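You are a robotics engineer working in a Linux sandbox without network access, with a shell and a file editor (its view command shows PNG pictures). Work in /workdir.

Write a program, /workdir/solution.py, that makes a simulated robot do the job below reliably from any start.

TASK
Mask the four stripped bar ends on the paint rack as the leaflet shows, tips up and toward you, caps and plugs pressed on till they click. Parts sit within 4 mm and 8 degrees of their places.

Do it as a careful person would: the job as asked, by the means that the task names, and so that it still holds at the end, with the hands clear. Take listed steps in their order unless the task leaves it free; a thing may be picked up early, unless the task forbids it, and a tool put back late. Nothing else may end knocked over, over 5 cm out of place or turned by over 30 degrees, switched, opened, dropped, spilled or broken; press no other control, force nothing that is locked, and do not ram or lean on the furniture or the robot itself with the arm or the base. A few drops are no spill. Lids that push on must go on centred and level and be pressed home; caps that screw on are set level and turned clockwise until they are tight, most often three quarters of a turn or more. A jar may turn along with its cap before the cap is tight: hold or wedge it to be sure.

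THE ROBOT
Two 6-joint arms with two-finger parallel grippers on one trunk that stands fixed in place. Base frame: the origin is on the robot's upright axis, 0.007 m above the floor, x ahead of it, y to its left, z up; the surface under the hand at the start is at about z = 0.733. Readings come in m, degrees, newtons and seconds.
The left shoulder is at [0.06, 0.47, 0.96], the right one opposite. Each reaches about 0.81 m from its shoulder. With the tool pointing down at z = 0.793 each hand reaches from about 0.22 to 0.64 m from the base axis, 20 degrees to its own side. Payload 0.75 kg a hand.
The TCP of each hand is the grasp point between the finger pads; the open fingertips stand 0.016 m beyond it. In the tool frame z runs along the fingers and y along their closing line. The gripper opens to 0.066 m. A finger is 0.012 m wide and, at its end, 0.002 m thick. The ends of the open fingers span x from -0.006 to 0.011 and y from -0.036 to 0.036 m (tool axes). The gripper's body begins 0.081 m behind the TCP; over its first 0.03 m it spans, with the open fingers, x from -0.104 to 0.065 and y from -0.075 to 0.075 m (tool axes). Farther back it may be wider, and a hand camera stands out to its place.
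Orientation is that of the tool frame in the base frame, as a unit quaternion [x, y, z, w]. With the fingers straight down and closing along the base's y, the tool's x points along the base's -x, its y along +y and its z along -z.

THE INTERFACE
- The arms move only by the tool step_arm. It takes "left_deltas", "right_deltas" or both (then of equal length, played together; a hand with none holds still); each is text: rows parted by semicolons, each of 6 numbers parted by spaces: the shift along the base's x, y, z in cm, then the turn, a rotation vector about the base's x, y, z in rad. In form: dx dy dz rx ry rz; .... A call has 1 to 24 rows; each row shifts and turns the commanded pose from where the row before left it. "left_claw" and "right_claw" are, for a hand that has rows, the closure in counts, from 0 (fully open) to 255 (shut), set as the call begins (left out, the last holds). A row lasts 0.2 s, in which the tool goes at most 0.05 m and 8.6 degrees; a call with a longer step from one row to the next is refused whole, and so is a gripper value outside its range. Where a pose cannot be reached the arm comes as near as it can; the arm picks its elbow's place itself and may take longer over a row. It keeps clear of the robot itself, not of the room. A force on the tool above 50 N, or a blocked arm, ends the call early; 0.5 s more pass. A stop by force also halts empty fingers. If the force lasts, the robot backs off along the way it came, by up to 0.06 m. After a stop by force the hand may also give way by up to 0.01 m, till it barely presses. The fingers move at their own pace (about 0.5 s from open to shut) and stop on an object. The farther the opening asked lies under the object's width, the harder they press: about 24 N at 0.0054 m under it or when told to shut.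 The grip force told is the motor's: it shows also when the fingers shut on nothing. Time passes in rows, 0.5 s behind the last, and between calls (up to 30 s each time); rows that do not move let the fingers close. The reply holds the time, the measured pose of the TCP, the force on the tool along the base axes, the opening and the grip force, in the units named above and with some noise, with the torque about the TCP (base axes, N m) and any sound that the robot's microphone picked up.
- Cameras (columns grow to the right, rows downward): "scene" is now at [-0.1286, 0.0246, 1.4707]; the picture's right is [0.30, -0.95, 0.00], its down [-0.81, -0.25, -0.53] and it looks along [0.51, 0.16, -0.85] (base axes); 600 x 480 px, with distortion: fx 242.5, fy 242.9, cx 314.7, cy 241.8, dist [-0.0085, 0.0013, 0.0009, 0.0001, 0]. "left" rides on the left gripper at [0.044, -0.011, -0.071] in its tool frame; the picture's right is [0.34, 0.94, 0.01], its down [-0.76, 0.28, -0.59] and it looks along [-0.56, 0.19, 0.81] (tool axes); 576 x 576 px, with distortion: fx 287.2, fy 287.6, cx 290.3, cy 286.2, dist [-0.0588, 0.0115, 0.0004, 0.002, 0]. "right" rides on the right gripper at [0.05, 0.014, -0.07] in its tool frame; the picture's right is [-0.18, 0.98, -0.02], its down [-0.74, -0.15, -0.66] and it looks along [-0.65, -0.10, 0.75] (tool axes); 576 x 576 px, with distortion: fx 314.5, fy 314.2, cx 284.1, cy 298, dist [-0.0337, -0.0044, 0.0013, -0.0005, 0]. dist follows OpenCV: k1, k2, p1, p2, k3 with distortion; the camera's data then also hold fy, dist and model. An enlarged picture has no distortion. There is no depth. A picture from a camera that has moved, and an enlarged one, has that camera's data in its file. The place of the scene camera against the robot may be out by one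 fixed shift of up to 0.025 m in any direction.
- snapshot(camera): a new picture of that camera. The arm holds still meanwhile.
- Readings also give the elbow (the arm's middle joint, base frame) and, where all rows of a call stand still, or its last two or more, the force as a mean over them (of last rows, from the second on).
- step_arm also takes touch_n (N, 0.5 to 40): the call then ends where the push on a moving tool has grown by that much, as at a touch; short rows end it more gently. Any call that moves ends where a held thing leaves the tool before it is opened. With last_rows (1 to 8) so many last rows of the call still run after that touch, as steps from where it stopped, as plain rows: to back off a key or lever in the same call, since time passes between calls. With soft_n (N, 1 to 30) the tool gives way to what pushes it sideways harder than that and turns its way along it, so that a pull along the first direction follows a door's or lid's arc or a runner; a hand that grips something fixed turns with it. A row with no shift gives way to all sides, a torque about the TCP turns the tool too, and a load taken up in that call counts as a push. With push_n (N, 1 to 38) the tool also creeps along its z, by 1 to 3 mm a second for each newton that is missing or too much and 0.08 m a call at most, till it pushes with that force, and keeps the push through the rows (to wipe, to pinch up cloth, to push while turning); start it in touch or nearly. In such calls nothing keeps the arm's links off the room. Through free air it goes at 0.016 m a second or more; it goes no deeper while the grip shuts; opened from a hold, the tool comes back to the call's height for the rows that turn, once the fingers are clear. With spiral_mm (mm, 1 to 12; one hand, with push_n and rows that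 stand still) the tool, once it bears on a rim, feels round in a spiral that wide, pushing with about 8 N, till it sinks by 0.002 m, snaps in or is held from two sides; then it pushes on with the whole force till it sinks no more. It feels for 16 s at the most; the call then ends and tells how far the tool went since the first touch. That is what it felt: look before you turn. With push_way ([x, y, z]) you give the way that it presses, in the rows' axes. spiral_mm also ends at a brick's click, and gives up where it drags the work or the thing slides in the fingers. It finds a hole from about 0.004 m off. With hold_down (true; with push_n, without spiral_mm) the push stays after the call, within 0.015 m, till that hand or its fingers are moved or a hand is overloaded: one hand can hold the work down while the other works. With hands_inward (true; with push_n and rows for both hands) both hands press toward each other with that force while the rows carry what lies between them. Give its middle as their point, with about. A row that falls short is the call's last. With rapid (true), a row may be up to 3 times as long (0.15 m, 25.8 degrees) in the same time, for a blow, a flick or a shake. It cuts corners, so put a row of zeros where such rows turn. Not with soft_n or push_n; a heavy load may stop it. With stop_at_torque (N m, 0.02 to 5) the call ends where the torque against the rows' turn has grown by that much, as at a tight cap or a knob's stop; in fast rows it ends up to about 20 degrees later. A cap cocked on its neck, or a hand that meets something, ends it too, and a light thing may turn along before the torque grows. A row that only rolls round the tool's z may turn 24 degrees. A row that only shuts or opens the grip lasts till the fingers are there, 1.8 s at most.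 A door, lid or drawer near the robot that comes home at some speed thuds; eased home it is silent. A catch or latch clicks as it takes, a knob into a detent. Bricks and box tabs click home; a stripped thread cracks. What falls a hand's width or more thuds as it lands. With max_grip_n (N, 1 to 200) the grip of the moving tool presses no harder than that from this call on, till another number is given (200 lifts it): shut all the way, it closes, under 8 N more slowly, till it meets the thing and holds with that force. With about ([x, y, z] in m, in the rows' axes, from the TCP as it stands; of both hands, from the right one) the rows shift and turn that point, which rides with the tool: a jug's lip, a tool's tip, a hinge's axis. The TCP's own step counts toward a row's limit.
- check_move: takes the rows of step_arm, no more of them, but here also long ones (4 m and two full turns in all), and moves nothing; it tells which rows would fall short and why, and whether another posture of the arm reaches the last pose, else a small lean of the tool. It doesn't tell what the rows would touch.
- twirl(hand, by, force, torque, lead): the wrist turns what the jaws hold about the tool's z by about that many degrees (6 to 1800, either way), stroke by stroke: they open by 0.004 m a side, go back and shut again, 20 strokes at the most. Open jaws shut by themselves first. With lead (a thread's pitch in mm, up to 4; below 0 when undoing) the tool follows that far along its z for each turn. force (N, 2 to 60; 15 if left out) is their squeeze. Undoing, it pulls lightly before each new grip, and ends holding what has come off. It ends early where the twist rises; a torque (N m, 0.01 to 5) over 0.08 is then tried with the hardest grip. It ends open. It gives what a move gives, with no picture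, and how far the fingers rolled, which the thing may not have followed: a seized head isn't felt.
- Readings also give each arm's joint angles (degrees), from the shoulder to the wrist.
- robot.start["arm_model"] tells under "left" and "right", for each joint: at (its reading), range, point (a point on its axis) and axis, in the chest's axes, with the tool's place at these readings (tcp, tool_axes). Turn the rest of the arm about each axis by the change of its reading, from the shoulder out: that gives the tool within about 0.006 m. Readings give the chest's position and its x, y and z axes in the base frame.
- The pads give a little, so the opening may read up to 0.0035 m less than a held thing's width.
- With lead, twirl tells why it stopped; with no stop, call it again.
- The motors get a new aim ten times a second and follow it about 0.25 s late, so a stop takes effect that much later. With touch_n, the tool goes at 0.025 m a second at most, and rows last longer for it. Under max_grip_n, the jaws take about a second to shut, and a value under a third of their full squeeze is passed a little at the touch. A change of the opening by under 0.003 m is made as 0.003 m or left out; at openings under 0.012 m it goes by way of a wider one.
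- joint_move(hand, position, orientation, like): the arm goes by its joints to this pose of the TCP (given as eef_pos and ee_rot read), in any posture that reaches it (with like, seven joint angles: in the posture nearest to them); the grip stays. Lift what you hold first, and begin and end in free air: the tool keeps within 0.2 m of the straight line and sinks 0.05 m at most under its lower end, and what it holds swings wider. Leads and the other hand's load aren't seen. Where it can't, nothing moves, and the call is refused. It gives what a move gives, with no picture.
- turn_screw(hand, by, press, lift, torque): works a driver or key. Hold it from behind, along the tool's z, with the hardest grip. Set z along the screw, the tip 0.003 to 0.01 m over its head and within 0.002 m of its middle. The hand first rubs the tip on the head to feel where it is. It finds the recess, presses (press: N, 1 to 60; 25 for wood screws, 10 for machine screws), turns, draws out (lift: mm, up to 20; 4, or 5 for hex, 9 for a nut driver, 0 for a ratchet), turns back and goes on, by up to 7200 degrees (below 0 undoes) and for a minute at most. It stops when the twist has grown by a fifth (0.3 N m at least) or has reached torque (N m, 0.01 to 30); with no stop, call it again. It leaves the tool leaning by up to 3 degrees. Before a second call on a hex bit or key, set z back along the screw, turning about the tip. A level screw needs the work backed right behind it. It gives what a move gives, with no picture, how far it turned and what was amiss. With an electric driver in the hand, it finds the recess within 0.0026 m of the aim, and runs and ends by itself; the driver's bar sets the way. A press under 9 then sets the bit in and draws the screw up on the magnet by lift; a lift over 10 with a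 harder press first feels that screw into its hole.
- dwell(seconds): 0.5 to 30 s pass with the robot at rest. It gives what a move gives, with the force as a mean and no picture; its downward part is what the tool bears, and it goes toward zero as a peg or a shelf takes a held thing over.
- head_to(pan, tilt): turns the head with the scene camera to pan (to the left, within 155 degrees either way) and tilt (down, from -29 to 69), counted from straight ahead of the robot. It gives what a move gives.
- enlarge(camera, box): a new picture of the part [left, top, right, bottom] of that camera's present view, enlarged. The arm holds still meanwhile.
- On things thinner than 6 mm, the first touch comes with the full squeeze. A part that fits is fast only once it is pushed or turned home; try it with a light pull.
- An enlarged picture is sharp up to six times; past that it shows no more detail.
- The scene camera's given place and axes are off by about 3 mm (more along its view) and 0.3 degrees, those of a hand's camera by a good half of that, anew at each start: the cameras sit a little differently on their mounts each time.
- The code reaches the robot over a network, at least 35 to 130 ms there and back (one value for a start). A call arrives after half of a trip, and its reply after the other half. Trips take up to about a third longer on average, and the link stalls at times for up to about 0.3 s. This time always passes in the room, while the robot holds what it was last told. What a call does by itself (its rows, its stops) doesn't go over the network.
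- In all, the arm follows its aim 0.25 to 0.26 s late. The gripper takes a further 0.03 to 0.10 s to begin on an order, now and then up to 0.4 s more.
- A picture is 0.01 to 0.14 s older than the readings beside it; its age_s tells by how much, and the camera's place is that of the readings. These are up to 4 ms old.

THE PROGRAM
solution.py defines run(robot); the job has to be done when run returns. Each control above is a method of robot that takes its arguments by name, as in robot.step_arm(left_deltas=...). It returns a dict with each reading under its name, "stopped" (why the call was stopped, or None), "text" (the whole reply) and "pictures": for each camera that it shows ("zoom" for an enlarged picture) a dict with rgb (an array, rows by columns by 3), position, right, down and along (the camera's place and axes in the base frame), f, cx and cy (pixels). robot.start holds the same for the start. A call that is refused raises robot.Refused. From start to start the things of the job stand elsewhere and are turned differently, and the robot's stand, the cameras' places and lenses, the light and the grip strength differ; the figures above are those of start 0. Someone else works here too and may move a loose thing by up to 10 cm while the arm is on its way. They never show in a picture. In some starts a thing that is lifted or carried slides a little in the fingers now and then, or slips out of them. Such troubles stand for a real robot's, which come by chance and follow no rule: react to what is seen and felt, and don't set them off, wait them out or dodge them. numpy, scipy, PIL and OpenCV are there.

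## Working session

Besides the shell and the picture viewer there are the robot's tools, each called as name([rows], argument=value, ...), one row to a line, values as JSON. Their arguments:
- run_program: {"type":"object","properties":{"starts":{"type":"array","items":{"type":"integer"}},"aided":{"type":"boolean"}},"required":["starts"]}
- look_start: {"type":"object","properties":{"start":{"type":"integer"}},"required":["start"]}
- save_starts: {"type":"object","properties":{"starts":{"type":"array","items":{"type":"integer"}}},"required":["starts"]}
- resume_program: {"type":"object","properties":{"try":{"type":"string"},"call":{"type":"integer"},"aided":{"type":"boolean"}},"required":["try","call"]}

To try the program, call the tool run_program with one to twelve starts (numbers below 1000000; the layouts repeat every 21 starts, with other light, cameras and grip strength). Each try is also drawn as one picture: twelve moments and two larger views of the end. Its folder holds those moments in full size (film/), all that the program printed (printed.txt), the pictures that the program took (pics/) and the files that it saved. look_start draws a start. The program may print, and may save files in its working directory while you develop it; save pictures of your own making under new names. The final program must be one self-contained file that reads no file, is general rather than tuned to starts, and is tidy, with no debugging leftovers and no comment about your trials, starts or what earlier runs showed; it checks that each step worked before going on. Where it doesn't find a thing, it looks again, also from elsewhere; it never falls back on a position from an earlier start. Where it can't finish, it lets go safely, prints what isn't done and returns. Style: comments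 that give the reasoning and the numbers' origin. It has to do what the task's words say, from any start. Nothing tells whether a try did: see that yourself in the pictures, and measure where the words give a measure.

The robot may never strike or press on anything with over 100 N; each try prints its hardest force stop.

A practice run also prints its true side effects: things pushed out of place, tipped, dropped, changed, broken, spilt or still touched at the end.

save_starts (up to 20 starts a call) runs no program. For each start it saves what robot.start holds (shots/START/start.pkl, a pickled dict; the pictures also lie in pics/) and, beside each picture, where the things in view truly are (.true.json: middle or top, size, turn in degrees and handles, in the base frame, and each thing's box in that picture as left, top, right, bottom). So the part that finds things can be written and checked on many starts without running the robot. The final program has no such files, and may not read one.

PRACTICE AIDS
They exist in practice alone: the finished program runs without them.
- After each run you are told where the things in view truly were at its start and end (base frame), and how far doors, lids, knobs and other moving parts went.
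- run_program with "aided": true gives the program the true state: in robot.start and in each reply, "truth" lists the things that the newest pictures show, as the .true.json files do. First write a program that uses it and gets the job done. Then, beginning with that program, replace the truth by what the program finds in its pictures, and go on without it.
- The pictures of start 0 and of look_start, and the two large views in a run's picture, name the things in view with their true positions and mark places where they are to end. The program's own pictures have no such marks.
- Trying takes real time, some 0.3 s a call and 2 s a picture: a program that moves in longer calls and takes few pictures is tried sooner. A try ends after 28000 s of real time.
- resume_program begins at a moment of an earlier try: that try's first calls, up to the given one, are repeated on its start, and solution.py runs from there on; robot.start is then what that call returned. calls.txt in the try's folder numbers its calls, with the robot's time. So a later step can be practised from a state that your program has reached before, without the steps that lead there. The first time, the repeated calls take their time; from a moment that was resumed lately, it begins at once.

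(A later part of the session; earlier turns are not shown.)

```bash
cd /workdir; ls -R runs/003_start0; cut -c1-400 runs/003_start0/printed.txt | head -60; cat runs/003_start0/calls.txt
```

```text
runs/003_start0:
calls.txt
film
film.png
pics
printed.txt
solution.py

runs/003_start0/film:
00_0s.png
01_0s.png
02_0s.png
03_0s.png
04_0s.png
05_0s.png
06_2s.png
07_2s.png
08_2s.png
09_2s.png
10_2s.png
11_2s.png

runs/003_start0/pics:
000_left.json
000_left.png
000_right.json
000_right.png
000_scene.json
000_scene.png
002_zoom.json
002_zoom.png
003_zoom.json
003_zoom.png
004_zoom.json
004_zoom.png
005_zoom.json
005_zoom.png
006_zoom.json
006_zoom.png
007_zoom.json
007_zoom.png
008_zoom.json
008_zoom.png
[{'name': 'wooden spindle', 'centre': [0.477, 0.197, 0.77], 'size': [0.029, 0.029, 0.074], 'yaw': -17.0, 'tilt': 0, 'foot_top_z': [0.733, 0.807]}, {'name': 'masking collar', 'centre': [0.247, 0.393, 0.738], 'size': [0.034, 0.034, 0.009], 'yaw': 27.0, 'tilt': 0, 'foot_top_z': [0.733, 0.742]}, {'name': 'stripped bar end', 'centre': [0.471, 0.433, 0.755], 'size': [0.092, 0.034, 0.135], 'yaw': -172.0,
clock: 1.8
left_eef_pos: [0.3466, 0.4701, 1.0299]
left_ee_rot: [0.001, 1.0, -0.001, -0.017]
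left_ft_force: [0.9, -0.1, -7.7]
left_ft_torque: [-0.02, -0.41, 0.05]
left_grip_width: 0.066
left_gripper_force: 0.1
left_joint angles: [-0.1, -12.0, 0.0, 109.0, 0.1, 85.0, -0.2]
left_elbow: [0.0559, 0.4699, 1.2661]
right_eef_pos: [0.3533, -0.2407, 1.0513]
right_ee_rot: [0.0, 1.0, -0.004, -0.009]
right_ft_force: [11.8, 8.8, 4.0]
right_ft_torque: [0.14, -0.31, -0.03]
right_grip_width: 0.066
right_gripper_force: 0.0
right_joint angles: [37.9, 3.2, 0.0, 87.7, 0.3, 90.2, 37.8]
right_elbow: [0.1201, -0.423, 1.256]
left joints allow a turn about the tool's z of: [170.0, -170.0]
right joints allow a turn about the tool's z of: [130.0, -210.0]
chest position: [-0.0001, -0.0001, 0.9601]
chest axes: [[1.0, 0.0, 0.0], [0.0, 1.0, 0.0], [0.0, 0.0, 1.0]]
head pan, tilt: [17.4, 58.0]
dict_keys(['stopped', 'text', 'clock', 'left_eef_pos', 'left_ee_rot', 'left_ft_force', 'left_ft_torque', 'left_grip_width', 'left_gripper_force', 'left_joint angles', 'left_elbow', 'right_eef_pos', 'right_ee_rot', 'right_ft_force', 'right_ft_torque', 'right_grip_width', 'right_gripper_force', 'right_joint angles', 'right_elbow', "left joints allow a turn about the tool's z of", "right joints allow
4.13 times; it has an f, cx and cy of its own {'position': array([-0.1286,  0.0246,  1.4707]), 'right': array([ 0.2994, -0.9541,  0.    ]), 'down': array([-0.8093, -0.254 , -0.5296]), 'along': array([ 0.5053,  0.1586, -0.8483]), 'f': 1001.7, 'cx': 194.7, 'cy': 713.2, 'age_s': 0.016, 'rgb': (479, 600, 3)}
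9.19 times; it has an f, cx and cy of its own {'position': array([-0.1286,  0.0246,  1.4707]), 'right': array([ 0.2995, -0.9541,  0.    ]), 'down': array([-0.8093, -0.254 , -0.5296]), 'along': array([ 0.5053,  0.1586, -0.8483]), 'f': 2229.3, 'cx': 320.4, 'cy': 1453.9, 'age_s': 0.039, 'rgb': (479, 600, 3)}
9.17 times; it has an f, cx and cy of its own {'position': array([-0.1286,  0.0246,  1.4707]), 'right': array([ 0.2995, -0.9541,  0.    ]), 'down': array([-0.8093, -0.254 , -0.5296]), 'along': array([ 0.5053,  0.1586, -0.8483]), 'f': 2223.4, 'cx': -186.2, 'cy': 1405.5, 'age_s': 0.042, 'rgb': (479, 600, 3)}
9.20 times; it has an f, cx and cy of its own {'position': array([-0.1286,  0.0246,  1.4707]), 'right': array([ 0.2995, -0.9541,  0.    ]), 'down': array([-0.8093, -0.254 , -0.5296]), 'along': array([ 0.5053,  0.1586, -0.8483]), 'f': 2232.1, 'cx': 338.9, 'cy': 1112.9, 'age_s': 0.046, 'rgb': (479, 600, 3)}
9.19 times; it has an f, cx and cy of its own {'position': array([-0.1286,  0.0246,  1.4707]), 'right': array([ 0.2995, -0.9541,  0.    ]), 'down': array([-0.8093, -0.254 , -0.5296]), 'along': array([ 0.5053,  0.1586, -0.8483]), 'f': 2229.3, 'cx': -141.1, 'cy': 1038.1, 'age_s': 0.016, 'rgb': (479, 600, 3)}
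7.49 times; it has an f, cx and cy of its own {'position': array([-0.1286,  0.0246,  1.4707]), 'right': array([ 0.2995, -0.9541,  0.    ]), 'down': array([-0.8093, -0.254 , -0.5296]), 'along': array([ 0.5053,  0.1586, -0.8483]), 'f': 1816.8, 'cx': 222.6, 'cy': 627.2, 'age_s': 0.019, 'rgb': (479, 600, 3)}
2.72 times; it has an f, cx and cy of its own {'position': array([-0.1286,  0.0246,  1.4707]), 'right': array([ 0.2995, -0.9541,  0.    ]), 'down': array([-0.8093, -0.254 , -0.5296]), 'along': array([ 0.5053,  0.1586, -0.8483]), 'f': 659.2, 'cx': 230.6, 'cy': 298.9, 'age_s': 0.042, 'rgb': (479, 600, 3)}
[{'name': 'wooden spindle', 'centre': [0.477, 0.197, 0.77], 'size': [0.029, 0.029, 0.074], 'yaw': -17.0, 'tilt': 0, 'foot_top_z': [0.733, 0.807]}, {'name': 'masking collar', 'centre': [0.247, 0.393, 0.738], 'size': [0.034, 0.034, 0.009], 'yaw': 27.0, 'tilt': 0, 'foot_top_z': [0.733, 0.742]}, {'name': 'stripped bar end', 'centre': [0.471, 0.433, 0.755], 'size': [0.092, 0.034, 0.135], 'yaw': -172.0,
1 1.8 s step_arm
2 1.8 s enlarge
3 1.9 s enlarge
4 2.0 s enlarge
5 2.1 s enlarge
6 2.1 s enlarge
7 2.2 s enlarge
8 2.3 s enlarge
```

View /workdir/runs/003_start0/pics/002_zoom.png

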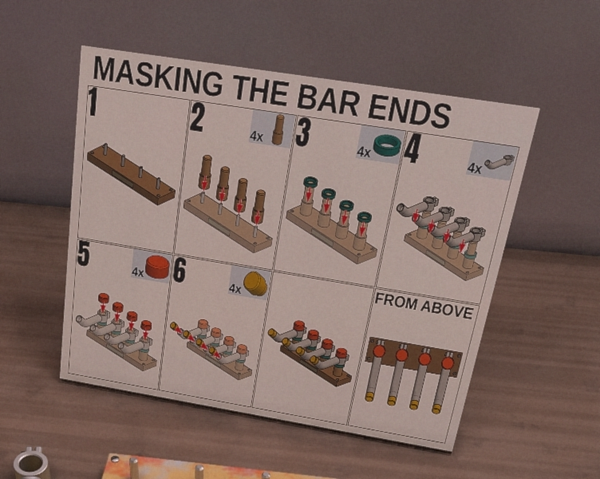

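```bash
cd /workdir; mkdir -p tools tmp; cat > tools/mont.py <<'EOF'
import sys, cv2, numpy as np
# usage: mont.py out cols scale files...
out=sys.argv[1]; cols=int(sys.argv[2]); sc=float(sys.argv[3]); fs=sys.argv[4:]
ims=[]
for f in fs:
    im=cv2.imread(f); im=cv2.resize(im,None,fx=sc,fy=sc,interpolation=cv2.INTER_AREA if sc<1 else cv2.INTER_CUBIC)
    cv2.putText(im,f.split('/')[-1][:-4],(3,14),0,0.5,(0,255,255),1); ims.append(im)
H=max(i.shape[0] for i in ims); W=max(i.shape[1] for i in ims)
rows=(len(ims)+cols-1)//cols
M=np.zeros((H*rows,W*cols,3),np.uint8)
for k,i in enumerate(ims): M[k//cols*H:k//cols*H+i.shape[0],k%cols*W:k%cols*W+i.shape[1]]=i
cv2.imwrite(out,M)
EOF
python3 tools/mont.py tmp/a.png 2 1 runs/003_start0/pics/00[3-8]_zoom.png
```

```text
(no output)
```

View /workdir/tmp/a.png

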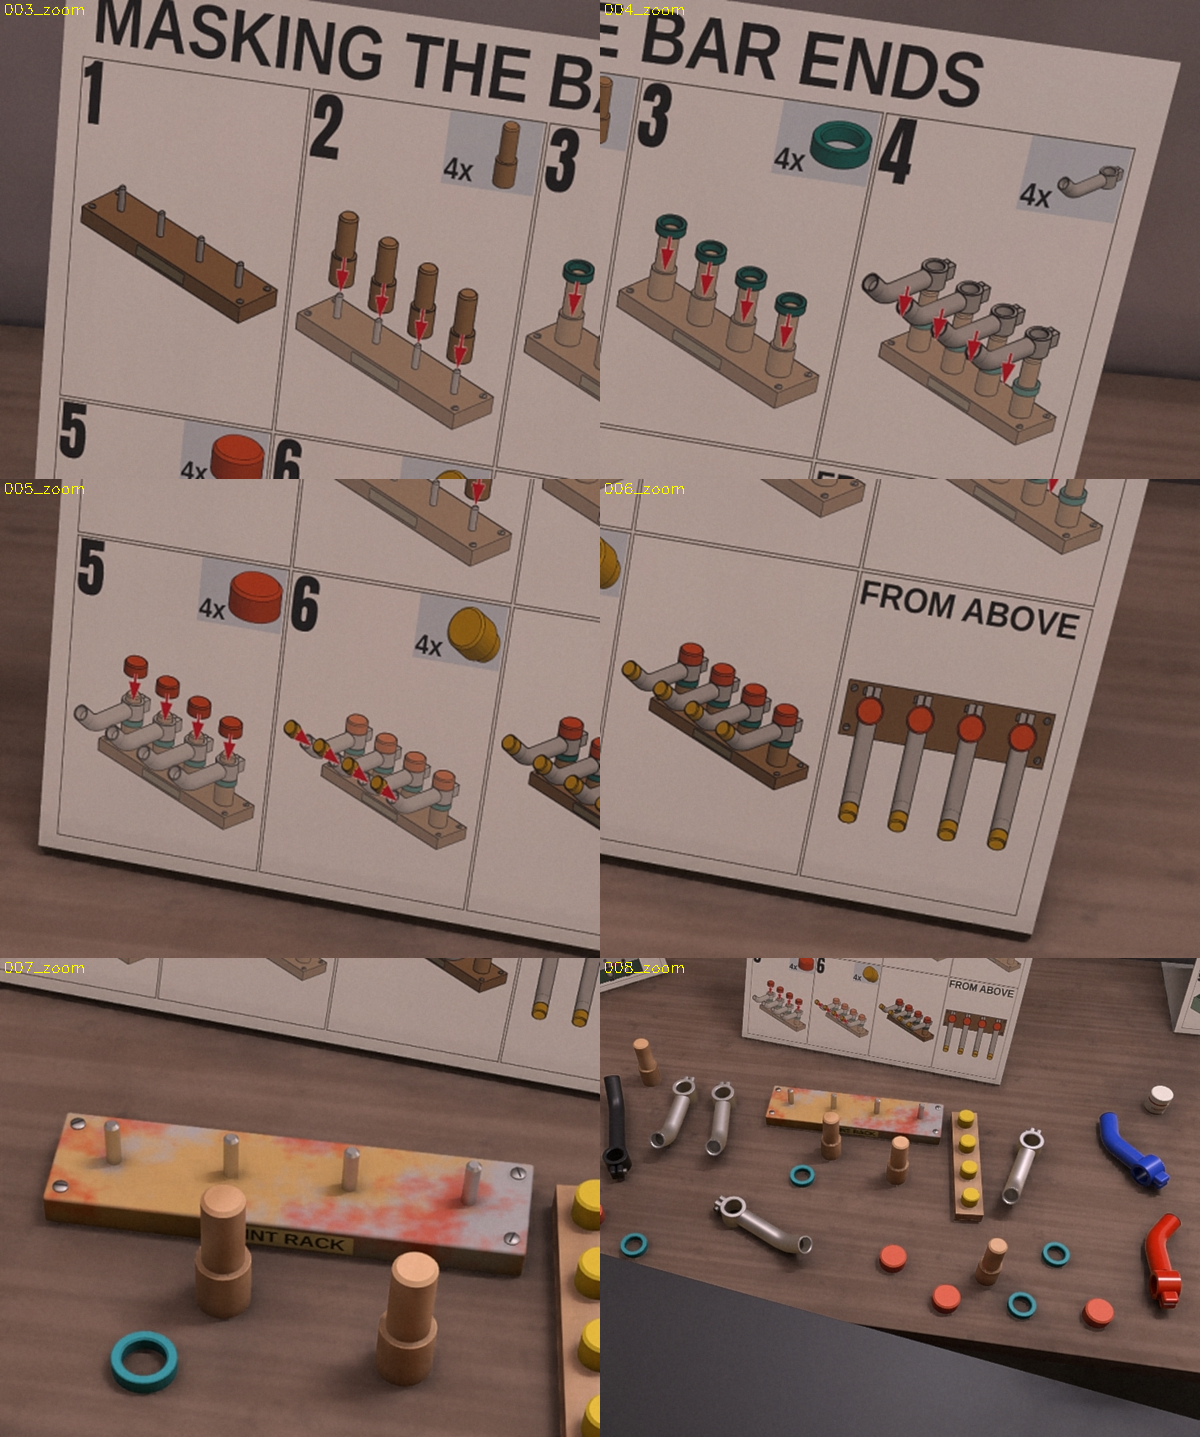

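View /workdir/runs/003_start0/film.png

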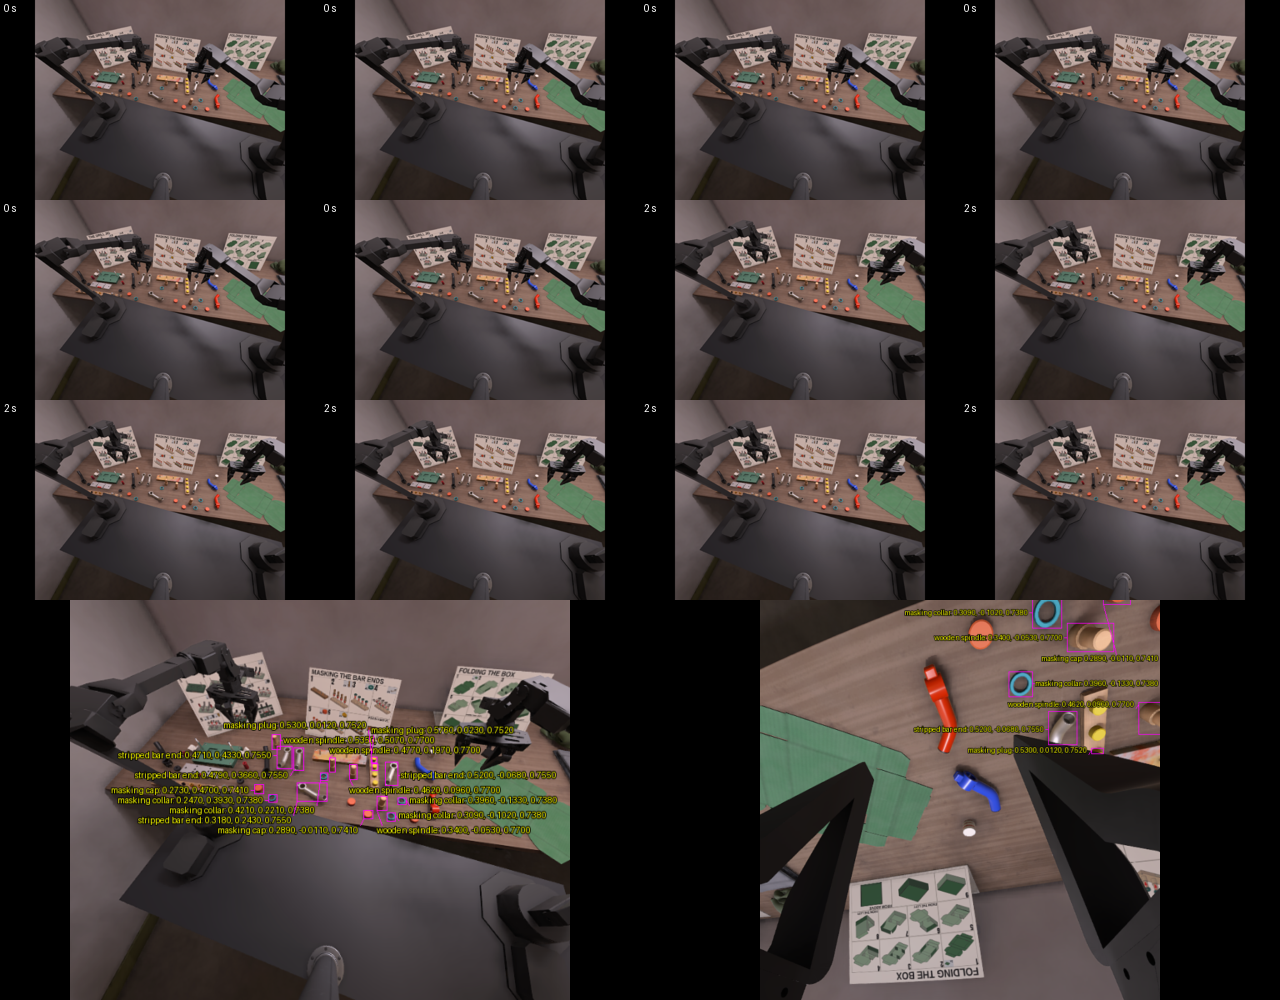

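```bash
cd /workdir; python3 - <<'EOF'
import cv2, numpy as np
ims=[]
for s in range(1,13):
    im=cv2.imread(f'shots/{s}/pics/000_scene.png')[90:330,130:500]
    im=cv2.resize(im,None,fx=1.4,fy=1.4,interpolation=cv2.INTER_CUBIC)
    cv2.putText(im,str(s),(3,20),0,0.7,(0,255,255),2)
    ims.append(im)
cv2.imwrite('tmp/a.png',np.vstack([np.hstack(ims[i:i+3]) for i in range(0,12,3)]))
EOF
```

```text
(no output)
```

View /workdir/tmp/a.png

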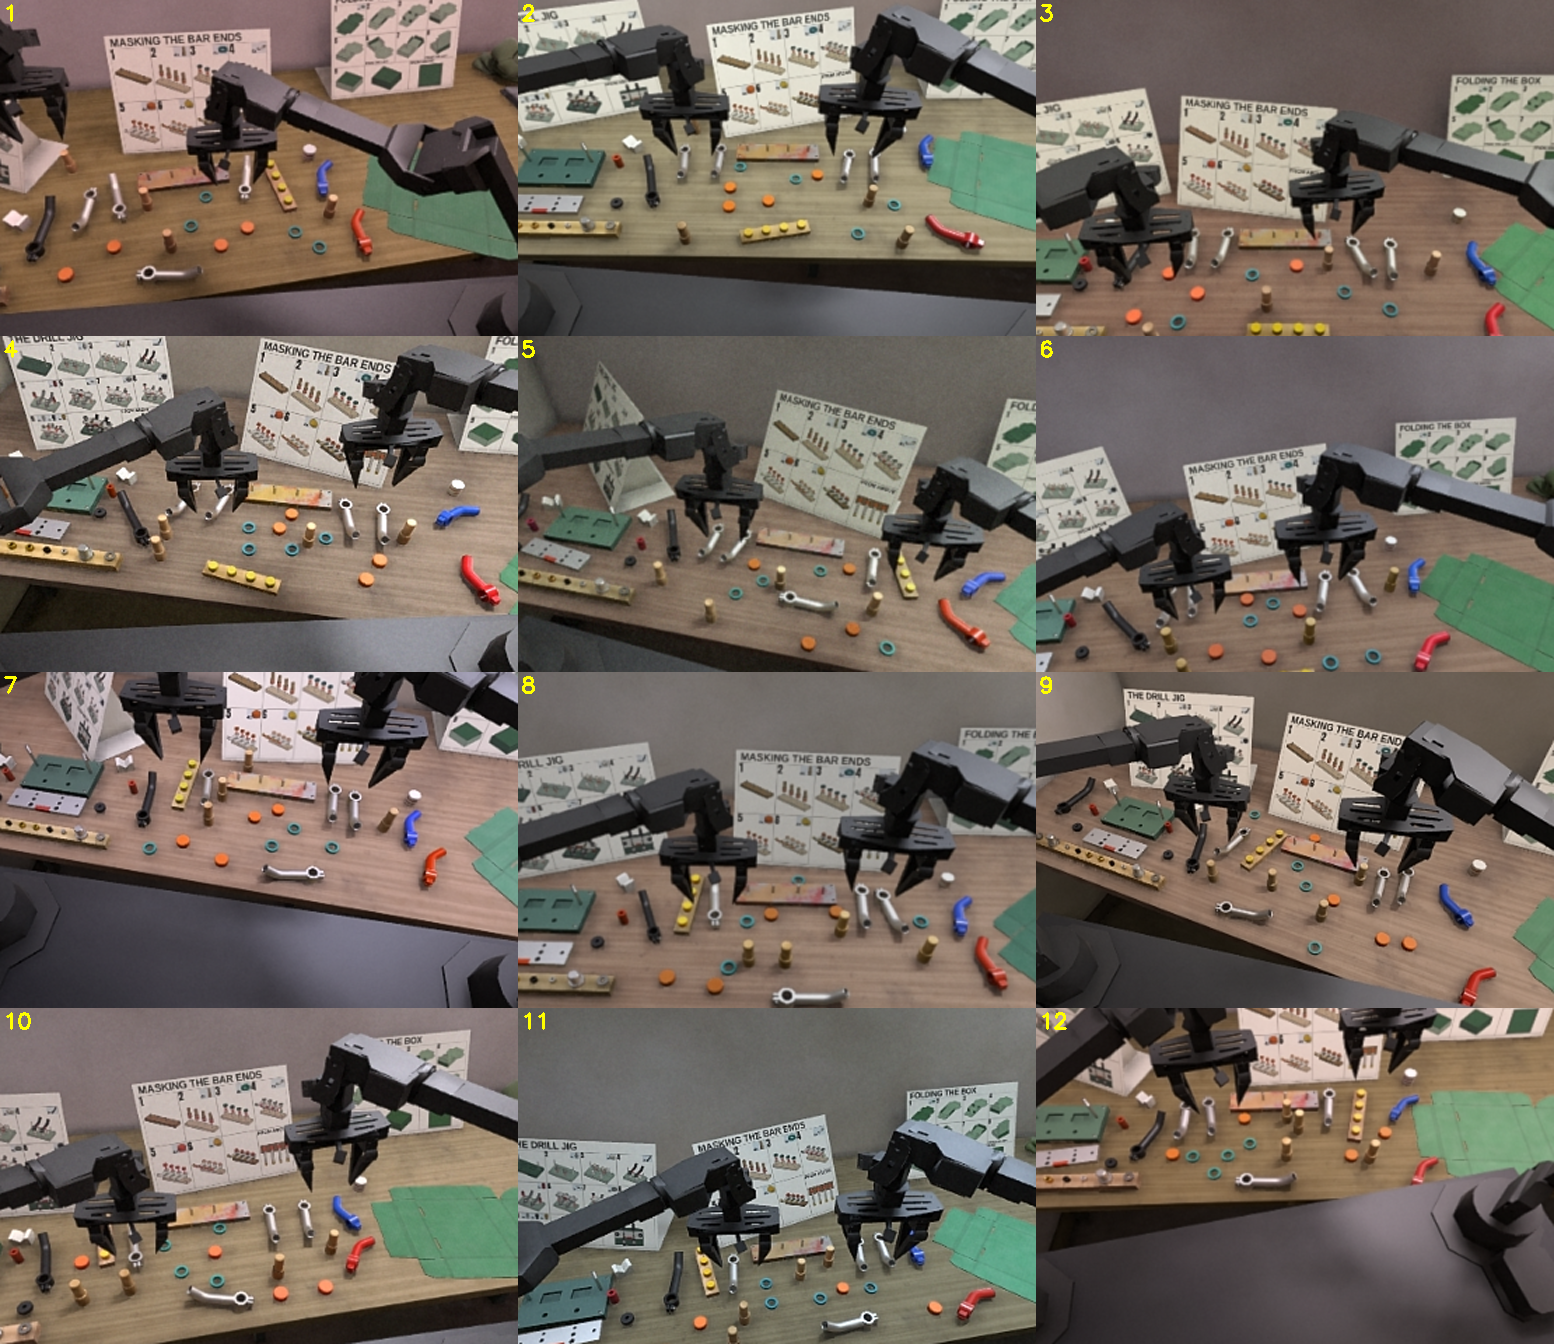

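```bash
cd /workdir; python3 - <<'EOF'
import pickle, numpy as np, json
from scipy.spatial.transform import Rotation as Ro
np.set_printoptions(precision=4,suppress=True,linewidth=160)
def zero_model(m):
    P=np.array(m['point']);A=np.array(m['axis']);at=np.radians(m['at'])
    T=np.eye(4);T[:3,:3]=np.array(m['tool_axes']).T;T[:3,3]=m['tcp']
    P=P.copy();A=A.copy()
    for i in range(7):
        if not A[i].any(): continue
        R=Ro.from_rotvec(-at[i]*A[i]/np.linalg.norm(A[i])).as_matrix()
        p=P[i].copy()
        for j in range(i+1,7): P[j]=R@(P[j]-p)+p;A[j]=R@A[j]
        T[:3,3]=R@(T[:3,3]-p)+p;T[:3,:3]=R@T[:3,:3]
    return P,A,T
d=pickle.load(open('shots/0/start.pkl','rb'))
for h in('left','right'):
    P,A,T=zero_model(d['arm_model'][h]);print(np.c_[P,A]);print(T)
for s in range(20):
    d=pickle.load(open(f'shots/{s}/start.pkl','rb'))
    t=json.load(open(f'shots/{s}/pics/000_scene.true.json'))['things']
    C=np.array([x['centre'] for x in t])
    be=[x for x in t if 'bar' in x['name']]
    o=''
    for h in('left','right'):
        R=Ro.from_quat(d[h+'_ee_rot']).as_matrix();p=d['pictures'][h]
        o+=f" {np.round(R.T@(p['position']-d[h+'_eef_pos'])*1000)} {np.round(R.T@p['along'],2)} {p['f']:.0f}"
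    print(s,C.min(0)[:2],C.max(0)[:2],t[0]['foot_top_z'][0],be[0]['size'][2],sorted(set(x['tilt'] for x in t)),o,d['pictures']['scene']['f'])
for s in range(6):
    d=pickle.load(open(f'shots/{s}/start.pkl','rb')); print(d['pictures']['scene']['position'],d['head pan, tilt'],d['pictures']['scene']['rgb'].shape,d['pictures']['left']['rgb'].shape)
EOF
cat > solution.py <<'EOF'
import numpy as np
def run(robot):
    def go(rows,tag,**k):
        r=robot.step_arm(left_deltas=rows,**k)
        print(tag,r['clock'],np.round(np.array(r['left_eef_pos'])*1000,1),r['left_ee_rot'],r['left_ft_force'],r['left_joint angles'],r['stopped'])
        return r
    Z="0 0 0 0 0 0"
    for i in range(3): go(Z,'zero')
    for i in range(12): go("0.1 0 0 0 0 0",'x+1')
    for i in range(12): go("-0.1 0 0 0 0 0",'x-1')
    for i in range(10): go("0 0.1 0 0 0 0",'y+1')
    for i in range(10): go("0 -0.1 0 0 0 0",'y-1')
    for i in range(10): go("0 0 -0.1 0 0 0",'z-1')
    for i in range(10): go("0 0 0.1 0 0 0",'z+1')
    r=robot.dwell(seconds=5); print(r['left_eef_pos'])
    print(robot.check_move(left_deltas="40 0 0 0 0 0"))
    r=robot.snapshot(camera='left'); print(r.keys(), r['text'])
    r=robot.head_to(pan=0,tilt=50); print(r.keys(), r['pictures'].keys())
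EOF
```

```text
[[ 0.06    0.47   -0.048   0.      0.     -1.    ]
 [ 0.06    0.47   -0.     -0.      1.      0.    ]
 [ 0.06    0.47   -0.      0.      0.      0.    ]
 [ 0.1195  0.47    0.3001 -0.      1.     -0.    ]
 [ 0.1195  0.4701  0.5001  0.0001  0.     -1.    ]
 [ 0.1195  0.47    0.6001 -0.      1.      0.    ]
 [ 0.1194  0.47    0.7049  0.0002  0.     -1.    ]]
[[ 1.      0.0008 -0.001   0.1194]
 [-0.0008  1.     -0.      0.47  ]
 [ 0.0009  0.      1.      0.7999]
 [ 0.      0.      0.      1.    ]]
[[ 0.06   -0.47   -0.0481  0.      0.      1.    ]
 [ 0.06   -0.47    0.     -0.      1.      0.    ]
 [ 0.06   -0.47    0.      0.      0.      0.    ]
 [ 0.1195 -0.47    0.3    -0.      1.     -0.    ]
 [ 0.1196 -0.47    0.5    -0.      0.      1.    ]
 [ 0.1196 -0.4701  0.6     0.      0.9999 -0.    ]
 [ 0.1196 -0.47    0.7047 -0.0001  0.0001  1.    ]]
[[ 1.     -0.0008 -0.0009  0.1194]
 [ 0.0008  1.      0.0001 -0.47  ]
 [ 0.0009 -0.0001  1.      0.7997]
 [ 0.      0.      0.      1.    ]]
0 [ 0.247 -0.133] [0.576 0.507] 0.733 0.135 [0, 51]  [ 44. -11. -70.] [-0.56  0.19  0.81] 287 [ 51.  15. -70.] [-0.65 -0.1   0.75] 314 242.5
1 [ 0.276 -0.243] [0.621 0.413] 0.741 0.124 [0, 51]  [ 51. -15. -70.] [-0.59  0.2   0.78] 269 [ 53.  14. -72.] [-0.64 -0.14  0.76] 315 268.4
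2 [ 0.314 -0.265] [0.698 0.305] 0.736 0.123 [0, 51]  [ 42. -16. -69.] [-0.57  0.14  0.81] 265 [ 53.  16. -71.] [-0.61 -0.13  0.78] 295 257.0
3 [ 0.339 -0.447] [0.593 0.229] 0.75 0.124 [0, 51]  [ 52. -20. -70.] [-0.51  0.12  0.85] 276 [ 53.  13. -70.] [-0.54 -0.1   0.84] 286 277.9
4 [ 0.314 -0.416] [0.576 0.171] 0.741 0.129 [0, 51]  [ 45. -16. -71.] [-0.53  0.17  0.83] 284 [ 48.  15. -70.] [-0.53 -0.13  0.84] 301 268.6
5 [ 0.329 -0.139] [0.659 0.426] 0.743 0.124 [0, 51]  [ 49.  -9. -73.] [-0.62  0.16  0.77] 232 [ 49.  13. -72.] [-0.61 -0.15  0.78] 266 266.8
6 [ 0.295 -0.446] [0.573 0.15 ] 0.743 0.138 [0, 51]  [ 49. -12. -70.] [-0.62  0.21  0.76] 292 [ 52.  16. -72.] [-0.61 -0.2   0.77] 254 259.4
7 [ 0.314 -0.325] [0.652 0.265] 0.734 0.131 [0, 51]  [ 47.  -8. -69.] [-0.62  0.11  0.77] 312 [ 54.  18. -72.] [-0.56 -0.2   0.81] 293 248.4
8 [ 0.287 -0.347] [0.63  0.234] 0.736 0.135 [0, 51]  [ 49. -10. -73.] [-0.65  0.13  0.75] 263 [ 47.   9. -71.] [-0.66 -0.11  0.75] 264 278.6
9 [ 0.277 -0.215] [0.702 0.294] 0.74 0.13 [0, 51]  [ 44. -11. -71.] [-0.6   0.22  0.77] 272 [ 48.  14. -73.] [-0.63 -0.21  0.75] 252 241.0
10 [ 0.351 -0.325] [0.638 0.266] 0.747 0.127 [0, 51]  [ 48. -13. -72.] [-0.62  0.16  0.77] 234 [ 53.  11. -74.] [-0.57 -0.15  0.81] 254 273.9
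11 [ 0.303 -0.328] [0.601 0.229] 0.749 0.123 [0, 51]  [ 46. -18. -72.] [-0.58  0.19  0.79] 248 [ 50.  13. -72.] [-0.55 -0.14  0.83] 256 251.5
12 [ 0.306 -0.368] [0.56  0.198] 0.739 0.139 [0, 51]  [ 47. -17. -74.] [-0.63  0.16  0.76] 276 [ 54.   9. -74.] [-0.62 -0.11  0.78] 272 227.5
13 [ 0.326 -0.36 ] [0.654 0.262] 0.741 0.133 [0, 51]  [ 50. -16. -69.] [-0.59  0.17  0.79] 293 [ 45.  13. -70.] [-0.56 -0.17  0.81] 242 332.8
14 [ 0.289 -0.243] [0.66  0.365] 0.737 0.13 [0, 51]  [ 46.  -8. -71.] [-0.54  0.14  0.83] 292 [ 52.  17. -74.] [-0.58 -0.21  0.78] 303 281.4
15 [ 0.274 -0.328] [0.627 0.294] 0.739 0.123 [0, 51]  [ 47.  -9. -71.] [-0.61  0.13  0.78] 300 [ 48.  16. -72.] [-0.63 -0.17  0.75] 258 287.8
16 [ 0.242 -0.215] [0.593 0.406] 0.745 0.127 [0, 51]  [ 54. -20. -74.] [-0.59  0.23  0.77] 245 [ 53.  13. -74.] [-0.61 -0.21  0.77] 297 288.1
17 [ 0.252 -0.224] [0.606 0.355] 0.743 0.129 [0, 51]  [ 51. -20. -69.] [-0.6   0.13  0.79] 296 [ 52.  10. -72.] [-0.53 -0.17  0.83] 269 293.2
18 [ 0.309 -0.25 ] [0.685 0.318] 0.749 0.136 [0, 51]  [ 44. -13. -70.] [-0.54  0.12  0.83] 232 [ 48.  13. -71.] [-0.52 -0.2   0.83] 312 225.0
19 [ 0.251 -0.167] [0.546 0.371] 0.738 0.132 [0, 51]  [ 53. -13. -74.] [-0.64  0.14  0.76] 280 [ 53.  13. -70.] [-0.53 -0.17  0.83] 249 258.7
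[-0.1286  0.0246  1.4707] [17.4, 58.0] (480, 600, 3) (576, 576, 3)
[-0.1157 -0.0072  1.4812] [-4.6, 51.1] (480, 600, 3) (576, 576, 3)
[-0.1169  0.0078  1.4796] [5.0, 52.1] (480, 600, 3) (576, 576, 3)
[-0.1043 -0.0144  1.4995] [-8.0, 40.4] (480, 600, 3) (576, 576, 3)
[-0.1167 -0.0035  1.4795] [-2.3, 52.1] (480, 600, 3) (576, 576, 3)
[-0.1155  0.0265  1.486 ] [16.2, 48.2] (480, 600, 3) (576, 576, 3)
```

run_program(starts=[21])

```text
start 21: the program ran to its end; ended at 60 s after 71 calls; force stops 0; side effects: none; picture: runs/004_start21/film.png
truly, at the start (base frame, m): wooden spindle middle [0.477, 0.197, 0.77], turned -17.0 degrees; masking collar middle [0.247, 0.393, 0.738], turned 27.0 degrees; stripped bar end middle [0.471, 0.433, 0.755], turned -172.0 degrees; wooden spindle middle [0.535, 0.507, 0.77], turned -45.0 degrees; masking collar middle [0.309, -0.102, 0.738], turned -66.0 degrees; stripped bar end middle [0.479, 0.366, 0.755], turned -163.0 degrees; wooden spindle middle [0.462, 0.096, 0.77], turned 179.0 degrees; masking collar middle [0.421, 0.221, 0.738], turned 52.0 degrees; stripped bar end middle [0.318, 0.243, 0.755], turned -107.0 degrees; wooden spindle middle [0.34, -0.053, 0.77], turned -74.0 degrees; masking collar middle [0.396, -0.133, 0.738], turned -38.0 degrees; stripped bar end middle [0.52, -0.068, 0.755], turned 174.0 degrees; masking cap middle [0.273, 0.47, 0.741], turned 168.0 degrees; masking plug middle [0.576, 0.023, 0.752], turned -91.0 degrees; masking cap middle [0.289, -0.011, 0.741], turned 15.0 degrees; masking plug middle [0.53, 0.012, 0.752], turned 173.0 degrees
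truly, at the end (base frame, m): wooden spindle middle [0.477, 0.197, 0.77], turned -17.0 degrees; masking collar middle [0.247, 0.393, 0.738], turned 27.0 degrees; stripped bar end middle [0.471, 0.433, 0.755], turned -172.0 degrees; wooden spindle middle [0.535, 0.507, 0.77], turned -45.0 degrees; masking collar middle [0.309, -0.102, 0.738], turned -66.0 degrees; stripped bar end middle [0.479, 0.366, 0.755], turned -163.0 degrees; wooden spindle middle [0.462, 0.096, 0.77], turned 179.0 degrees; masking collar middle [0.421, 0.221, 0.738], turned 52.0 degrees; stripped bar end middle [0.318, 0.243, 0.755], turned -107.0 degrees; wooden spindle middle [0.34, -0.053, 0.77], turned -74.0 degrees; masking collar middle [0.396, -0.133, 0.738], turned -38.0 degrees; stripped bar end middle [0.52, -0.068, 0.755], turned 174.0 degrees; masking cap middle [0.273, 0.47, 0.741], turned 168.0 degrees; masking plug middle [0.576, 0.023, 0.752], turned -91.0 degrees; masking cap middle [0.289, -0.011, 0.741], turned 15.0 degrees; masking plug middle [0.53, 0.012, 0.752], turned 173.0 degrees
8] [9.5, -2.3, 4.4] [16.2, -0.5, 0.0, 102.7, -0.2, 78.8, 15.8] None
z-1 43.5 [392.2 374.1 995.7] [0.003, 1.0, 0.004, -0.009] [9.2, -2.1, 4.6] [16.2, -0.5, 0.0, 103.0, -0.2, 78.6, 15.9] None
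z-1 44.2 [392.7 373.9 995.4] [0.003, 1.0, 0.003, -0.007] [8.8, -2.6, 3.8] [16.2, -0.5, 0.0, 103.1, -0.2, 78.4, 15.9] None
z-1 45.0 [392.9 373.8 994.2] [0.003, 1.0, 0.003, -0.007] [8.0, -2.7, 4.5] [16.2, -0.5, 0.0, 103.3, -0.2, 78.1, 15.9] None
z+1 45.8 [392.8 373.5 994.2] [0.003, 1.0, 0.003, -0.007] [8.0, -0.9, 2.7] [16.3, -0.5, 0.0, 103.3, -0.2, 78.1, 16.0] None
z+1 46.6 [392.6 373.5 994.2] [0.003, 1.0, 0.004, -0.008] [1.7, -0.8, -2.6] [16.3, -0.5, 0.0, 103.3, -0.2, 78.2, 16.0] None
z+1 47.4 [392.6 373.5 994.2] [0.003, 1.0, 0.004, -0.008] [1.5, -1.2, -2.5] [16.3, -0.5, 0.0, 103.3, -0.2, 78.2, 16.0] None
z+1 48.2 [391.1 374.  994.4] [0.003, 1.0, 0.005, -0.01] [-4.0, 0.0, -6.0] [16.3, -0.5, 0.0, 103.3, -0.2, 78.6, 16.0] None
z+1 49.0 [390.8 374.1 994.8] [0.003, 1.0, 0.005, -0.012] [-3.7, 0.6, -8.6] [16.3, -0.5, 0.0, 103.2, -0.2, 78.8, 16.0] None
z+1 49.7 [391.2 374.6 995.4] [0.002, 1.0, 0.005, -0.011] [-3.9, -0.3, -6.3] [16.2, -0.5, 0.0, 103.1, -0.2, 78.9, 16.0] None
z+1 50.5 [390.9 374.7 995.6] [0.002, 1.0, 0.005, -0.012] [-3.7, 1.1, -6.5] [16.2, -0.5, 0.0, 103.0, -0.2, 79.0, 16.0] None
z+1 51.3 [391.2 374.6 996.9] [0.002, 1.0, 0.005, -0.012] [-3.5, 0.9, -7.6] [16.2, -0.5, 0.0, 102.8, -0.2, 79.2, 16.0] None
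z+1 52.1 [391.8 374.3 998.2] [0.002, 1.0, 0.005, -0.011] [-3.2, 1.2, -7.4] [16.2, -0.5, 0.0, 102.5, -0.2, 79.5, 16.0] None
z+1 52.9 [391.8 374.3 998.3] [0.002, 1.0, 0.005, -0.011] [-3.9, 0.9, -7.4] [16.2, -0.5, 0.0, 102.5, -0.2, 79.5, 16.0] None
[0.3918, 0.3743, 0.9983]
{'stopped': None, 'text': 'left hand would fall short: row 1 (row 1: the arm is stretched; short by 0.189 m and 0.0 degrees; no clear posture reaches the last pose from here)', 'left hand would fall short': 'row 1 (row 1: the arm is stretched; short by 0.189 m and 0.0 degrees; no clear posture reaches the last pose from here)', 'pictures': {}}
dict_keys(['stopped', 'text', 'taken', 'pictures']) taken
dict_keys(['stopped', 'text', 'clock', 'left_eef_pos', 'left_ee_rot', 'left_ft_force', 'left_ft_torque', 'left_grip_width', 'left_gripper_force', 'left_joint angles', 'left_elbow', 'right_eef_pos', 'right_ee_rot', 'right_ft_force', 'right_ft_torque', 'right_grip_width', 'right_gripper_force', 'right_joint angles', 'right_elbow', 'chest position', 'chest axes', 'head pan, tilt', 'pictures']) dict_keys([])
```

```bash
cd /workdir; head -58 runs/004_start21/printed.txt | tr -d ',' | cut -c1-150
```

```text
zero 0.8 [ 392.4  374.3 1004.7] [0.002 1.0 0.003 -0.004] [-1.3 0.8 -0.3] [16.2 -1.2 0.0 102.1 -0.2 79.7 16.0] None
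zero 1.6 [ 392.4  374.3 1004.7] [0.002 1.0 0.003 -0.004] [-1.1 0.4 -0.7] [16.2 -1.2 0.0 102.1 -0.2 79.7 16.0] None
zero 2.4 [ 392.4  374.3 1004.7] [0.002 1.0 0.003 -0.004] [-0.7 1.8 -0.5] [16.2 -1.2 0.0 102.1 -0.2 79.7 16.0] None
x+1 3.1 [ 392.4  374.3 1004.7] [0.002 1.0 0.003 -0.004] [-4.3 1.5 -0.9] [16.2 -1.2 0.0 102.1 -0.2 79.7 16.0] None
x+1 3.9 [ 392.6  374.3 1004.9] [0.002 1.0 0.003 -0.003] [-10.3 3.5 -4.8] [16.2 -1.2 0.0 102.0 -0.2 79.7 16.0] None
x+1 4.7 [ 393.   374.1 1005.1] [0.002 1.0 0.003 -0.003] [-10.2 4.0 -4.6] [16.2 -1.2 0.0 102.0 -0.2 79.7 16.0] None
x+1 5.5 [ 394.7  374.  1006.3] [0.002 1.0 0.003 -0.002] [-12.1 3.4 -6.4] [16.1 -1.0 0.0 101.6 -0.2 79.7 15.9] None
x+1 6.3 [ 395.6  373.8 1006.8] [0.002 1.0 0.003 -0.002] [-12.1 2.3 -6.9] [16.1 -0.9 0.0 101.3 -0.2 79.9 15.9] None
x+1 7.1 [ 396.4  374.5 1006.2] [0.002 1.0 0.003 -0.003] [-13.1 2.2 -6.3] [15.9 -0.7 0.0 101.2 -0.2 79.9 15.7] None
x+1 7.8 [ 397.6  374.7 1005.5] [0.002 1.0 0.003 -0.004] [-12.4 2.5 -4.4] [15.9 -0.4 0.0 101.0 -0.2 79.9 15.7] None
x+1 8.6 [ 399.4  374.5 1006.5] [0.002 1.0 0.003 -0.002] [-11.6 2.3 -5.7] [15.8 -0.2 0.0 100.5 -0.2 79.9 15.6] None
x+1 9.4 [ 399.4  374.6 1006.5] [0.002 1.0 0.003 -0.002] [-11.5 3.0 -5.4] [15.8 -0.2 0.0 100.5 -0.2 80.0 15.6] None
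x+1 10.2 [ 400.2  374.5 1007. ] [0.002 1.0 0.003 -0.002] [-12.7 3.4 -5.9] [15.8 -0.1 0.0 100.3 -0.2 80.1 15.6] None
x+1 11.0 [ 401.1  374.4 1006.9] [0.002 1.0 0.003 -0.002] [-12.1 2.6 -4.4] [15.8 0.1 0.0 100.1 -0.2 80.1 15.6] None
x+1 11.8 [ 402.7  374.3 1007.6] [0.002 1.0 0.003 -0.002] [-13.0 2.7 -6.6] [15.7 0.4 0.0 99.7 -0.2 80.2 15.5] None
x-1 12.6 [ 402.9  374.8 1007.7] [0.002 1.0 0.003 -0.002] [-5.8 -0.3 -1.5] [15.6 0.4 0.0 99.7 -0.2 80.2 15.5] None
x-1 13.4 [ 402.8  374.7 1007.6] [0.002 1.0 0.003 -0.002] [-1.3 1.1 0.7] [15.6 0.4 0.0 99.7 -0.2 80.2 15.5] None
x-1 14.2 [ 402.6  374.2 1007.5] [0.002 1.0 0.003 -0.002] [5.2 -0.2 4.7] [15.7 0.4 0.0 99.7 -0.2 80.2 15.5] None
x-1 15.0 [ 401.8  374.6 1006.3] [0.002 1.0 0.003 -0.003] [5.6 -0.5 5.7] [15.7 0.4 0.0 99.9 -0.2 80.2 15.5] None
x-1 15.8 [ 400.9  374.8 1004.7] [0.002 1.0 0.004 -0.005] [7.4 -1.9 4.6] [15.7 0.4 0.0 100.2 -0.2 80.1 15.5] None
x-1 16.6 [ 400.3  375.  1004.2] [0.002 1.0 0.004 -0.006] [8.9 -1.7 4.1] [15.7 0.4 0.0 100.3 -0.2 80.1 15.5] None
x-1 17.4 [ 399.3  374.9 1002.9] [0.003 1.0 0.004 -0.009] [9.8 -1.9 4.3] [15.8 0.4 0.0 100.6 -0.2 80.1 15.5] None
x-1 18.2 [ 397.9  374.9 1000.9] [0.003 1.0 0.004 -0.01] [11.2 -2.8 3.8] [15.8 0.4 0.0 100.9 -0.2 80.0 15.5] None
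x-1 19.0 [ 397.7  375.  1000.6] [0.003 1.0 0.005 -0.011] [10.8 -2.7 2.5] [15.8 0.4 0.0 101.0 -0.2 80.0 15.5] None
x-1 19.7 [ 396.7  374.9 1000. ] [0.003 1.0 0.005 -0.012] [14.3 -3.4 2.7] [15.9 0.4 0.0 101.2 -0.2 80.0 15.6] None
x-1 20.5 [395.1 374.7 999. ] [0.003 1.0 0.006 -0.014] [14.7 -3.0 1.9] [16.0 0.2 0.0 101.5 -0.2 80.0 15.7] None
x-1 21.3 [394.2 374.1 998.9] [0.003 1.0 0.006 -0.014] [15.1 -3.1 3.0] [16.1 0.1 0.0 101.7 -0.2 79.9 15.8] None
y+1 22.1 [393.8 374.3 999.4] [0.003 1.0 0.005 -0.013] [13.2 -4.9 3.9] [16.1 -0.1 0.0 101.8 -0.2 79.9 15.8] None
y+1 22.9 [393.7 375.4 999.3] [0.002 1.0 0.005 -0.013] [14.3 -4.9 3.2] [15.9 -0.1 0.0 101.9 -0.2 79.9 15.7] None
y+1 23.7 [393.7 375.4 999.3] [0.002 1.0 0.005 -0.013] [14.2 -4.2 3.3] [15.9 -0.1 0.0 101.9 -0.2 79.9 15.7] None
y+1 24.5 [393.5 376.9 999.2] [0.002 1.0 0.005 -0.014] [12.1 -4.0 2.9] [15.7 -0.2 0.0 102.0 -0.2 79.9 15.5] None
y+1 25.3 [394.  377.9 999.3] [0.001 1.0 0.005 -0.014] [8.5 -3.3 -1.7] [15.6 -0.2 0.0 102.0 -0.2 79.9 15.4] None
y+1 26.1 [393.5 378.8 999.1] [0.001 1.0 0.005 -0.014] [14.0 -4.6 3.3] [15.4 -0.3 0.0 102.1 -0.2 79.9 15.2] None
y+1 26.8 [393.8 380.4 999. ] [0.001 1.0 0.005 -0.014] [13.4 -4.4 3.3] [15.1 -0.3 0.0 102.1 -0.2 79.9 15.0] None
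y+1 27.6 [393.9 380.6 999.1] [0.001 1.0 0.005 -0.014] [12.5 -3.0 1.0] [15.1 -0.3 0.0 102.1 -0.2 79.9 14.9] None
y+1 28.4 [ 394.1  381.9 1000.1] [0.001 1.0 0.005 -0.012] [14.5 -4.1 2.3] [14.9 -0.4 0.0 102.1 -0.2 79.9 14.8] None
y+1 29.2 [394.3 382.8 999.7] [0.001 1.0 0.005 -0.013] [14.3 -5.1 2.6] [14.7 -0.4 0.0 102.2 -0.2 79.9 14.6] None
y-1 30.0 [393.9 382.9 999.6] [0.001 1.0 0.005 -0.013] [15.3 -3.7 2.3] [14.7 -0.5 0.0 102.2 -0.2 79.9 14.6] None
y-1 30.8 [393.9 382.9 999.6] [0.001 1.0 0.005 -0.013] [13.5 -3.5 2.4] [14.7 -0.5 0.0 102.2 -0.2 79.9 14.6] None
y-1 31.6 [393.4 381.8 999.6] [0.003 1.0 0.005 -0.013] [7.8 -1.4 -0.9] [14.9 -0.5 0.0 102.2 -0.2 79.9 14.6] None
y-1 32.4 [393.6 380.8 999.6] [0.003 1.0 0.005 -0.012] [10.2 -1.6 1.3] [15.1 -0.5 0.0 102.2 -0.2 79.8 14.8] None
y-1 33.2 [393.5 380.3 999.6] [0.003 1.0 0.005 -0.012] [12.2 -3.2 3.1] [15.2 -0.5 0.0 102.2 -0.2 79.8 14.9] None
y-1 34.0 [393.1 378.5 999.6] [0.003 1.0 0.005 -0.012] [9.1 -1.9 0.7] [15.5 -0.5 0.0 102.3 -0.2 79.8 15.2] None
y-1 34.7 [392.7 377.3 999.6] [0.003 1.0 0.005 -0.012] [8.2 -1.5 1.0] [15.7 -0.5 0.0 102.3 -0.2 79.8 15.4] None
y-1 35.5 [392.7 377.3 999.6] [0.003 1.0 0.005 -0.012] [8.9 -2.3 0.8] [15.7 -0.5 0.0 102.3 -0.2 79.8 15.4] None
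y-1 36.3 [392.5 376.9 999.6] [0.003 1.0 0.005 -0.012] [4.5 -1.0 -0.5] [15.8 -0.5 0.0 102.3 -0.2 79.8 15.5] None
y-1 37.1 [392.1 375.4 999.6] [0.003 1.0 0.005 -0.012] [2.6 0.4 -1.1] [16.0 -0.5 0.0 102.3 -0.2 79.8 15.7] None
z-1 37.9 [392.1 375.4 999.6] [0.003 1.0 0.005 -0.012] [2.8 -0.9 -1.8] [16.0 -0.5 0.0 102.3 -0.2 79.8 15.7] None
z-1 38.7 [392.5 375.3 999.6] [0.003 1.0 0.005 -0.011] [4.5 -0.7 0.6] [16.0 -0.5 0.0 102.3 -0.2 79.7 15.7] None
z-1 39.5 [393.  375.  999.6] [0.003 1.0 0.004 -0.01] [5.0 -1.8 1.3] [16.0 -0.5 0.0 102.3 -0.2 79.5 15.7] None
z-1 40.3 [393.5 374.8 999.6] [0.003 1.0 0.004 -0.009] [4.8 -2.7 2.5] [16.0 -0.5 0.0 102.3 -0.2 79.3 15.7] None
z-1 41.1 [393.3 374.5 998. ] [0.003 1.0 0.004 -0.008] [9.4 -1.6 5.2] [16.1 -0.5 0.0 102.6 -0.2 79.0 15.8] None
z-1 41.9 [393.3 374.5 997.9] [0.003 1.0 0.004 -0.008] [10.5 -1.4 3.5] [16.1 -0.5 0.0 102.6 -0.2 79.0 15.8] None
z-1 42.7 [393.  374.2 997.3] [0.003 1.0 0.004 -0.008] [9.5 -2.3 4.4] [16.2 -0.5 0.0 102.7 -0.2 78.8 15.8] None
z-1 43.5 [392.2 374.1 995.7] [0.003 1.0 0.004 -0.009] [9.2 -2.1 4.6] [16.2 -0.5 0.0 103.0 -0.2 78.6 15.9] None
z-1 44.2 [392.7 373.9 995.4] [0.003 1.0 0.003 -0.007] [8.8 -2.6 3.8] [16.2 -0.5 0.0 103.1 -0.2 78.4 15.9] None
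z-1 45.0 [392.9 373.8 994.2] [0.003 1.0 0.003 -0.007] [8.0 -2.7 4.5] [16.2 -0.5 0.0 103.3 -0.2 78.1 15.9] None
z+1 45.8 [392.8 373.5 994.2] [0.003 1.0 0.003 -0.007] [8.0 -0.9 2.7] [16.3 -0.5 0.0 103.3 -0.2 78.1 16.0] None
```

```bash
cd /workdir
cat > solution.py <<'EOF'
import numpy as np
def rows(d,n): return ";".join(["%f %f %f 0 0 0"%tuple(np.array(d)*100/n)]*n)
def run(robot):
    s=robot.start
    robot.step_arm(left_deltas=rows(np.array([.3,.45,1.05])-s['left_eef_pos'],14),right_deltas=rows(np.array([.3,-.45,1.05])-s['right_eef_pos'],14))
    robot.head_to(pan=0,tilt=50)
    p=robot.snapshot(camera='scene')['pictures']['scene']
    def pr(X):
        d=np.array(X)-p['position'];z=d@p['along'];return p['f']*(d@p['right'])/z+p['cx'],p['f']*(d@p['down'])/z+p['cy']
    for x in(.60,.34):
        for y in(.36,0,-.36):
            u,v=pr([x,y,.74]);w=300*p['f']/1250
            robot.enlarge(camera='scene',box=[int(u-w),int(v-.8*w),int(u+w),int(v+.8*w)])
EOF
```

```text
(no output)
```

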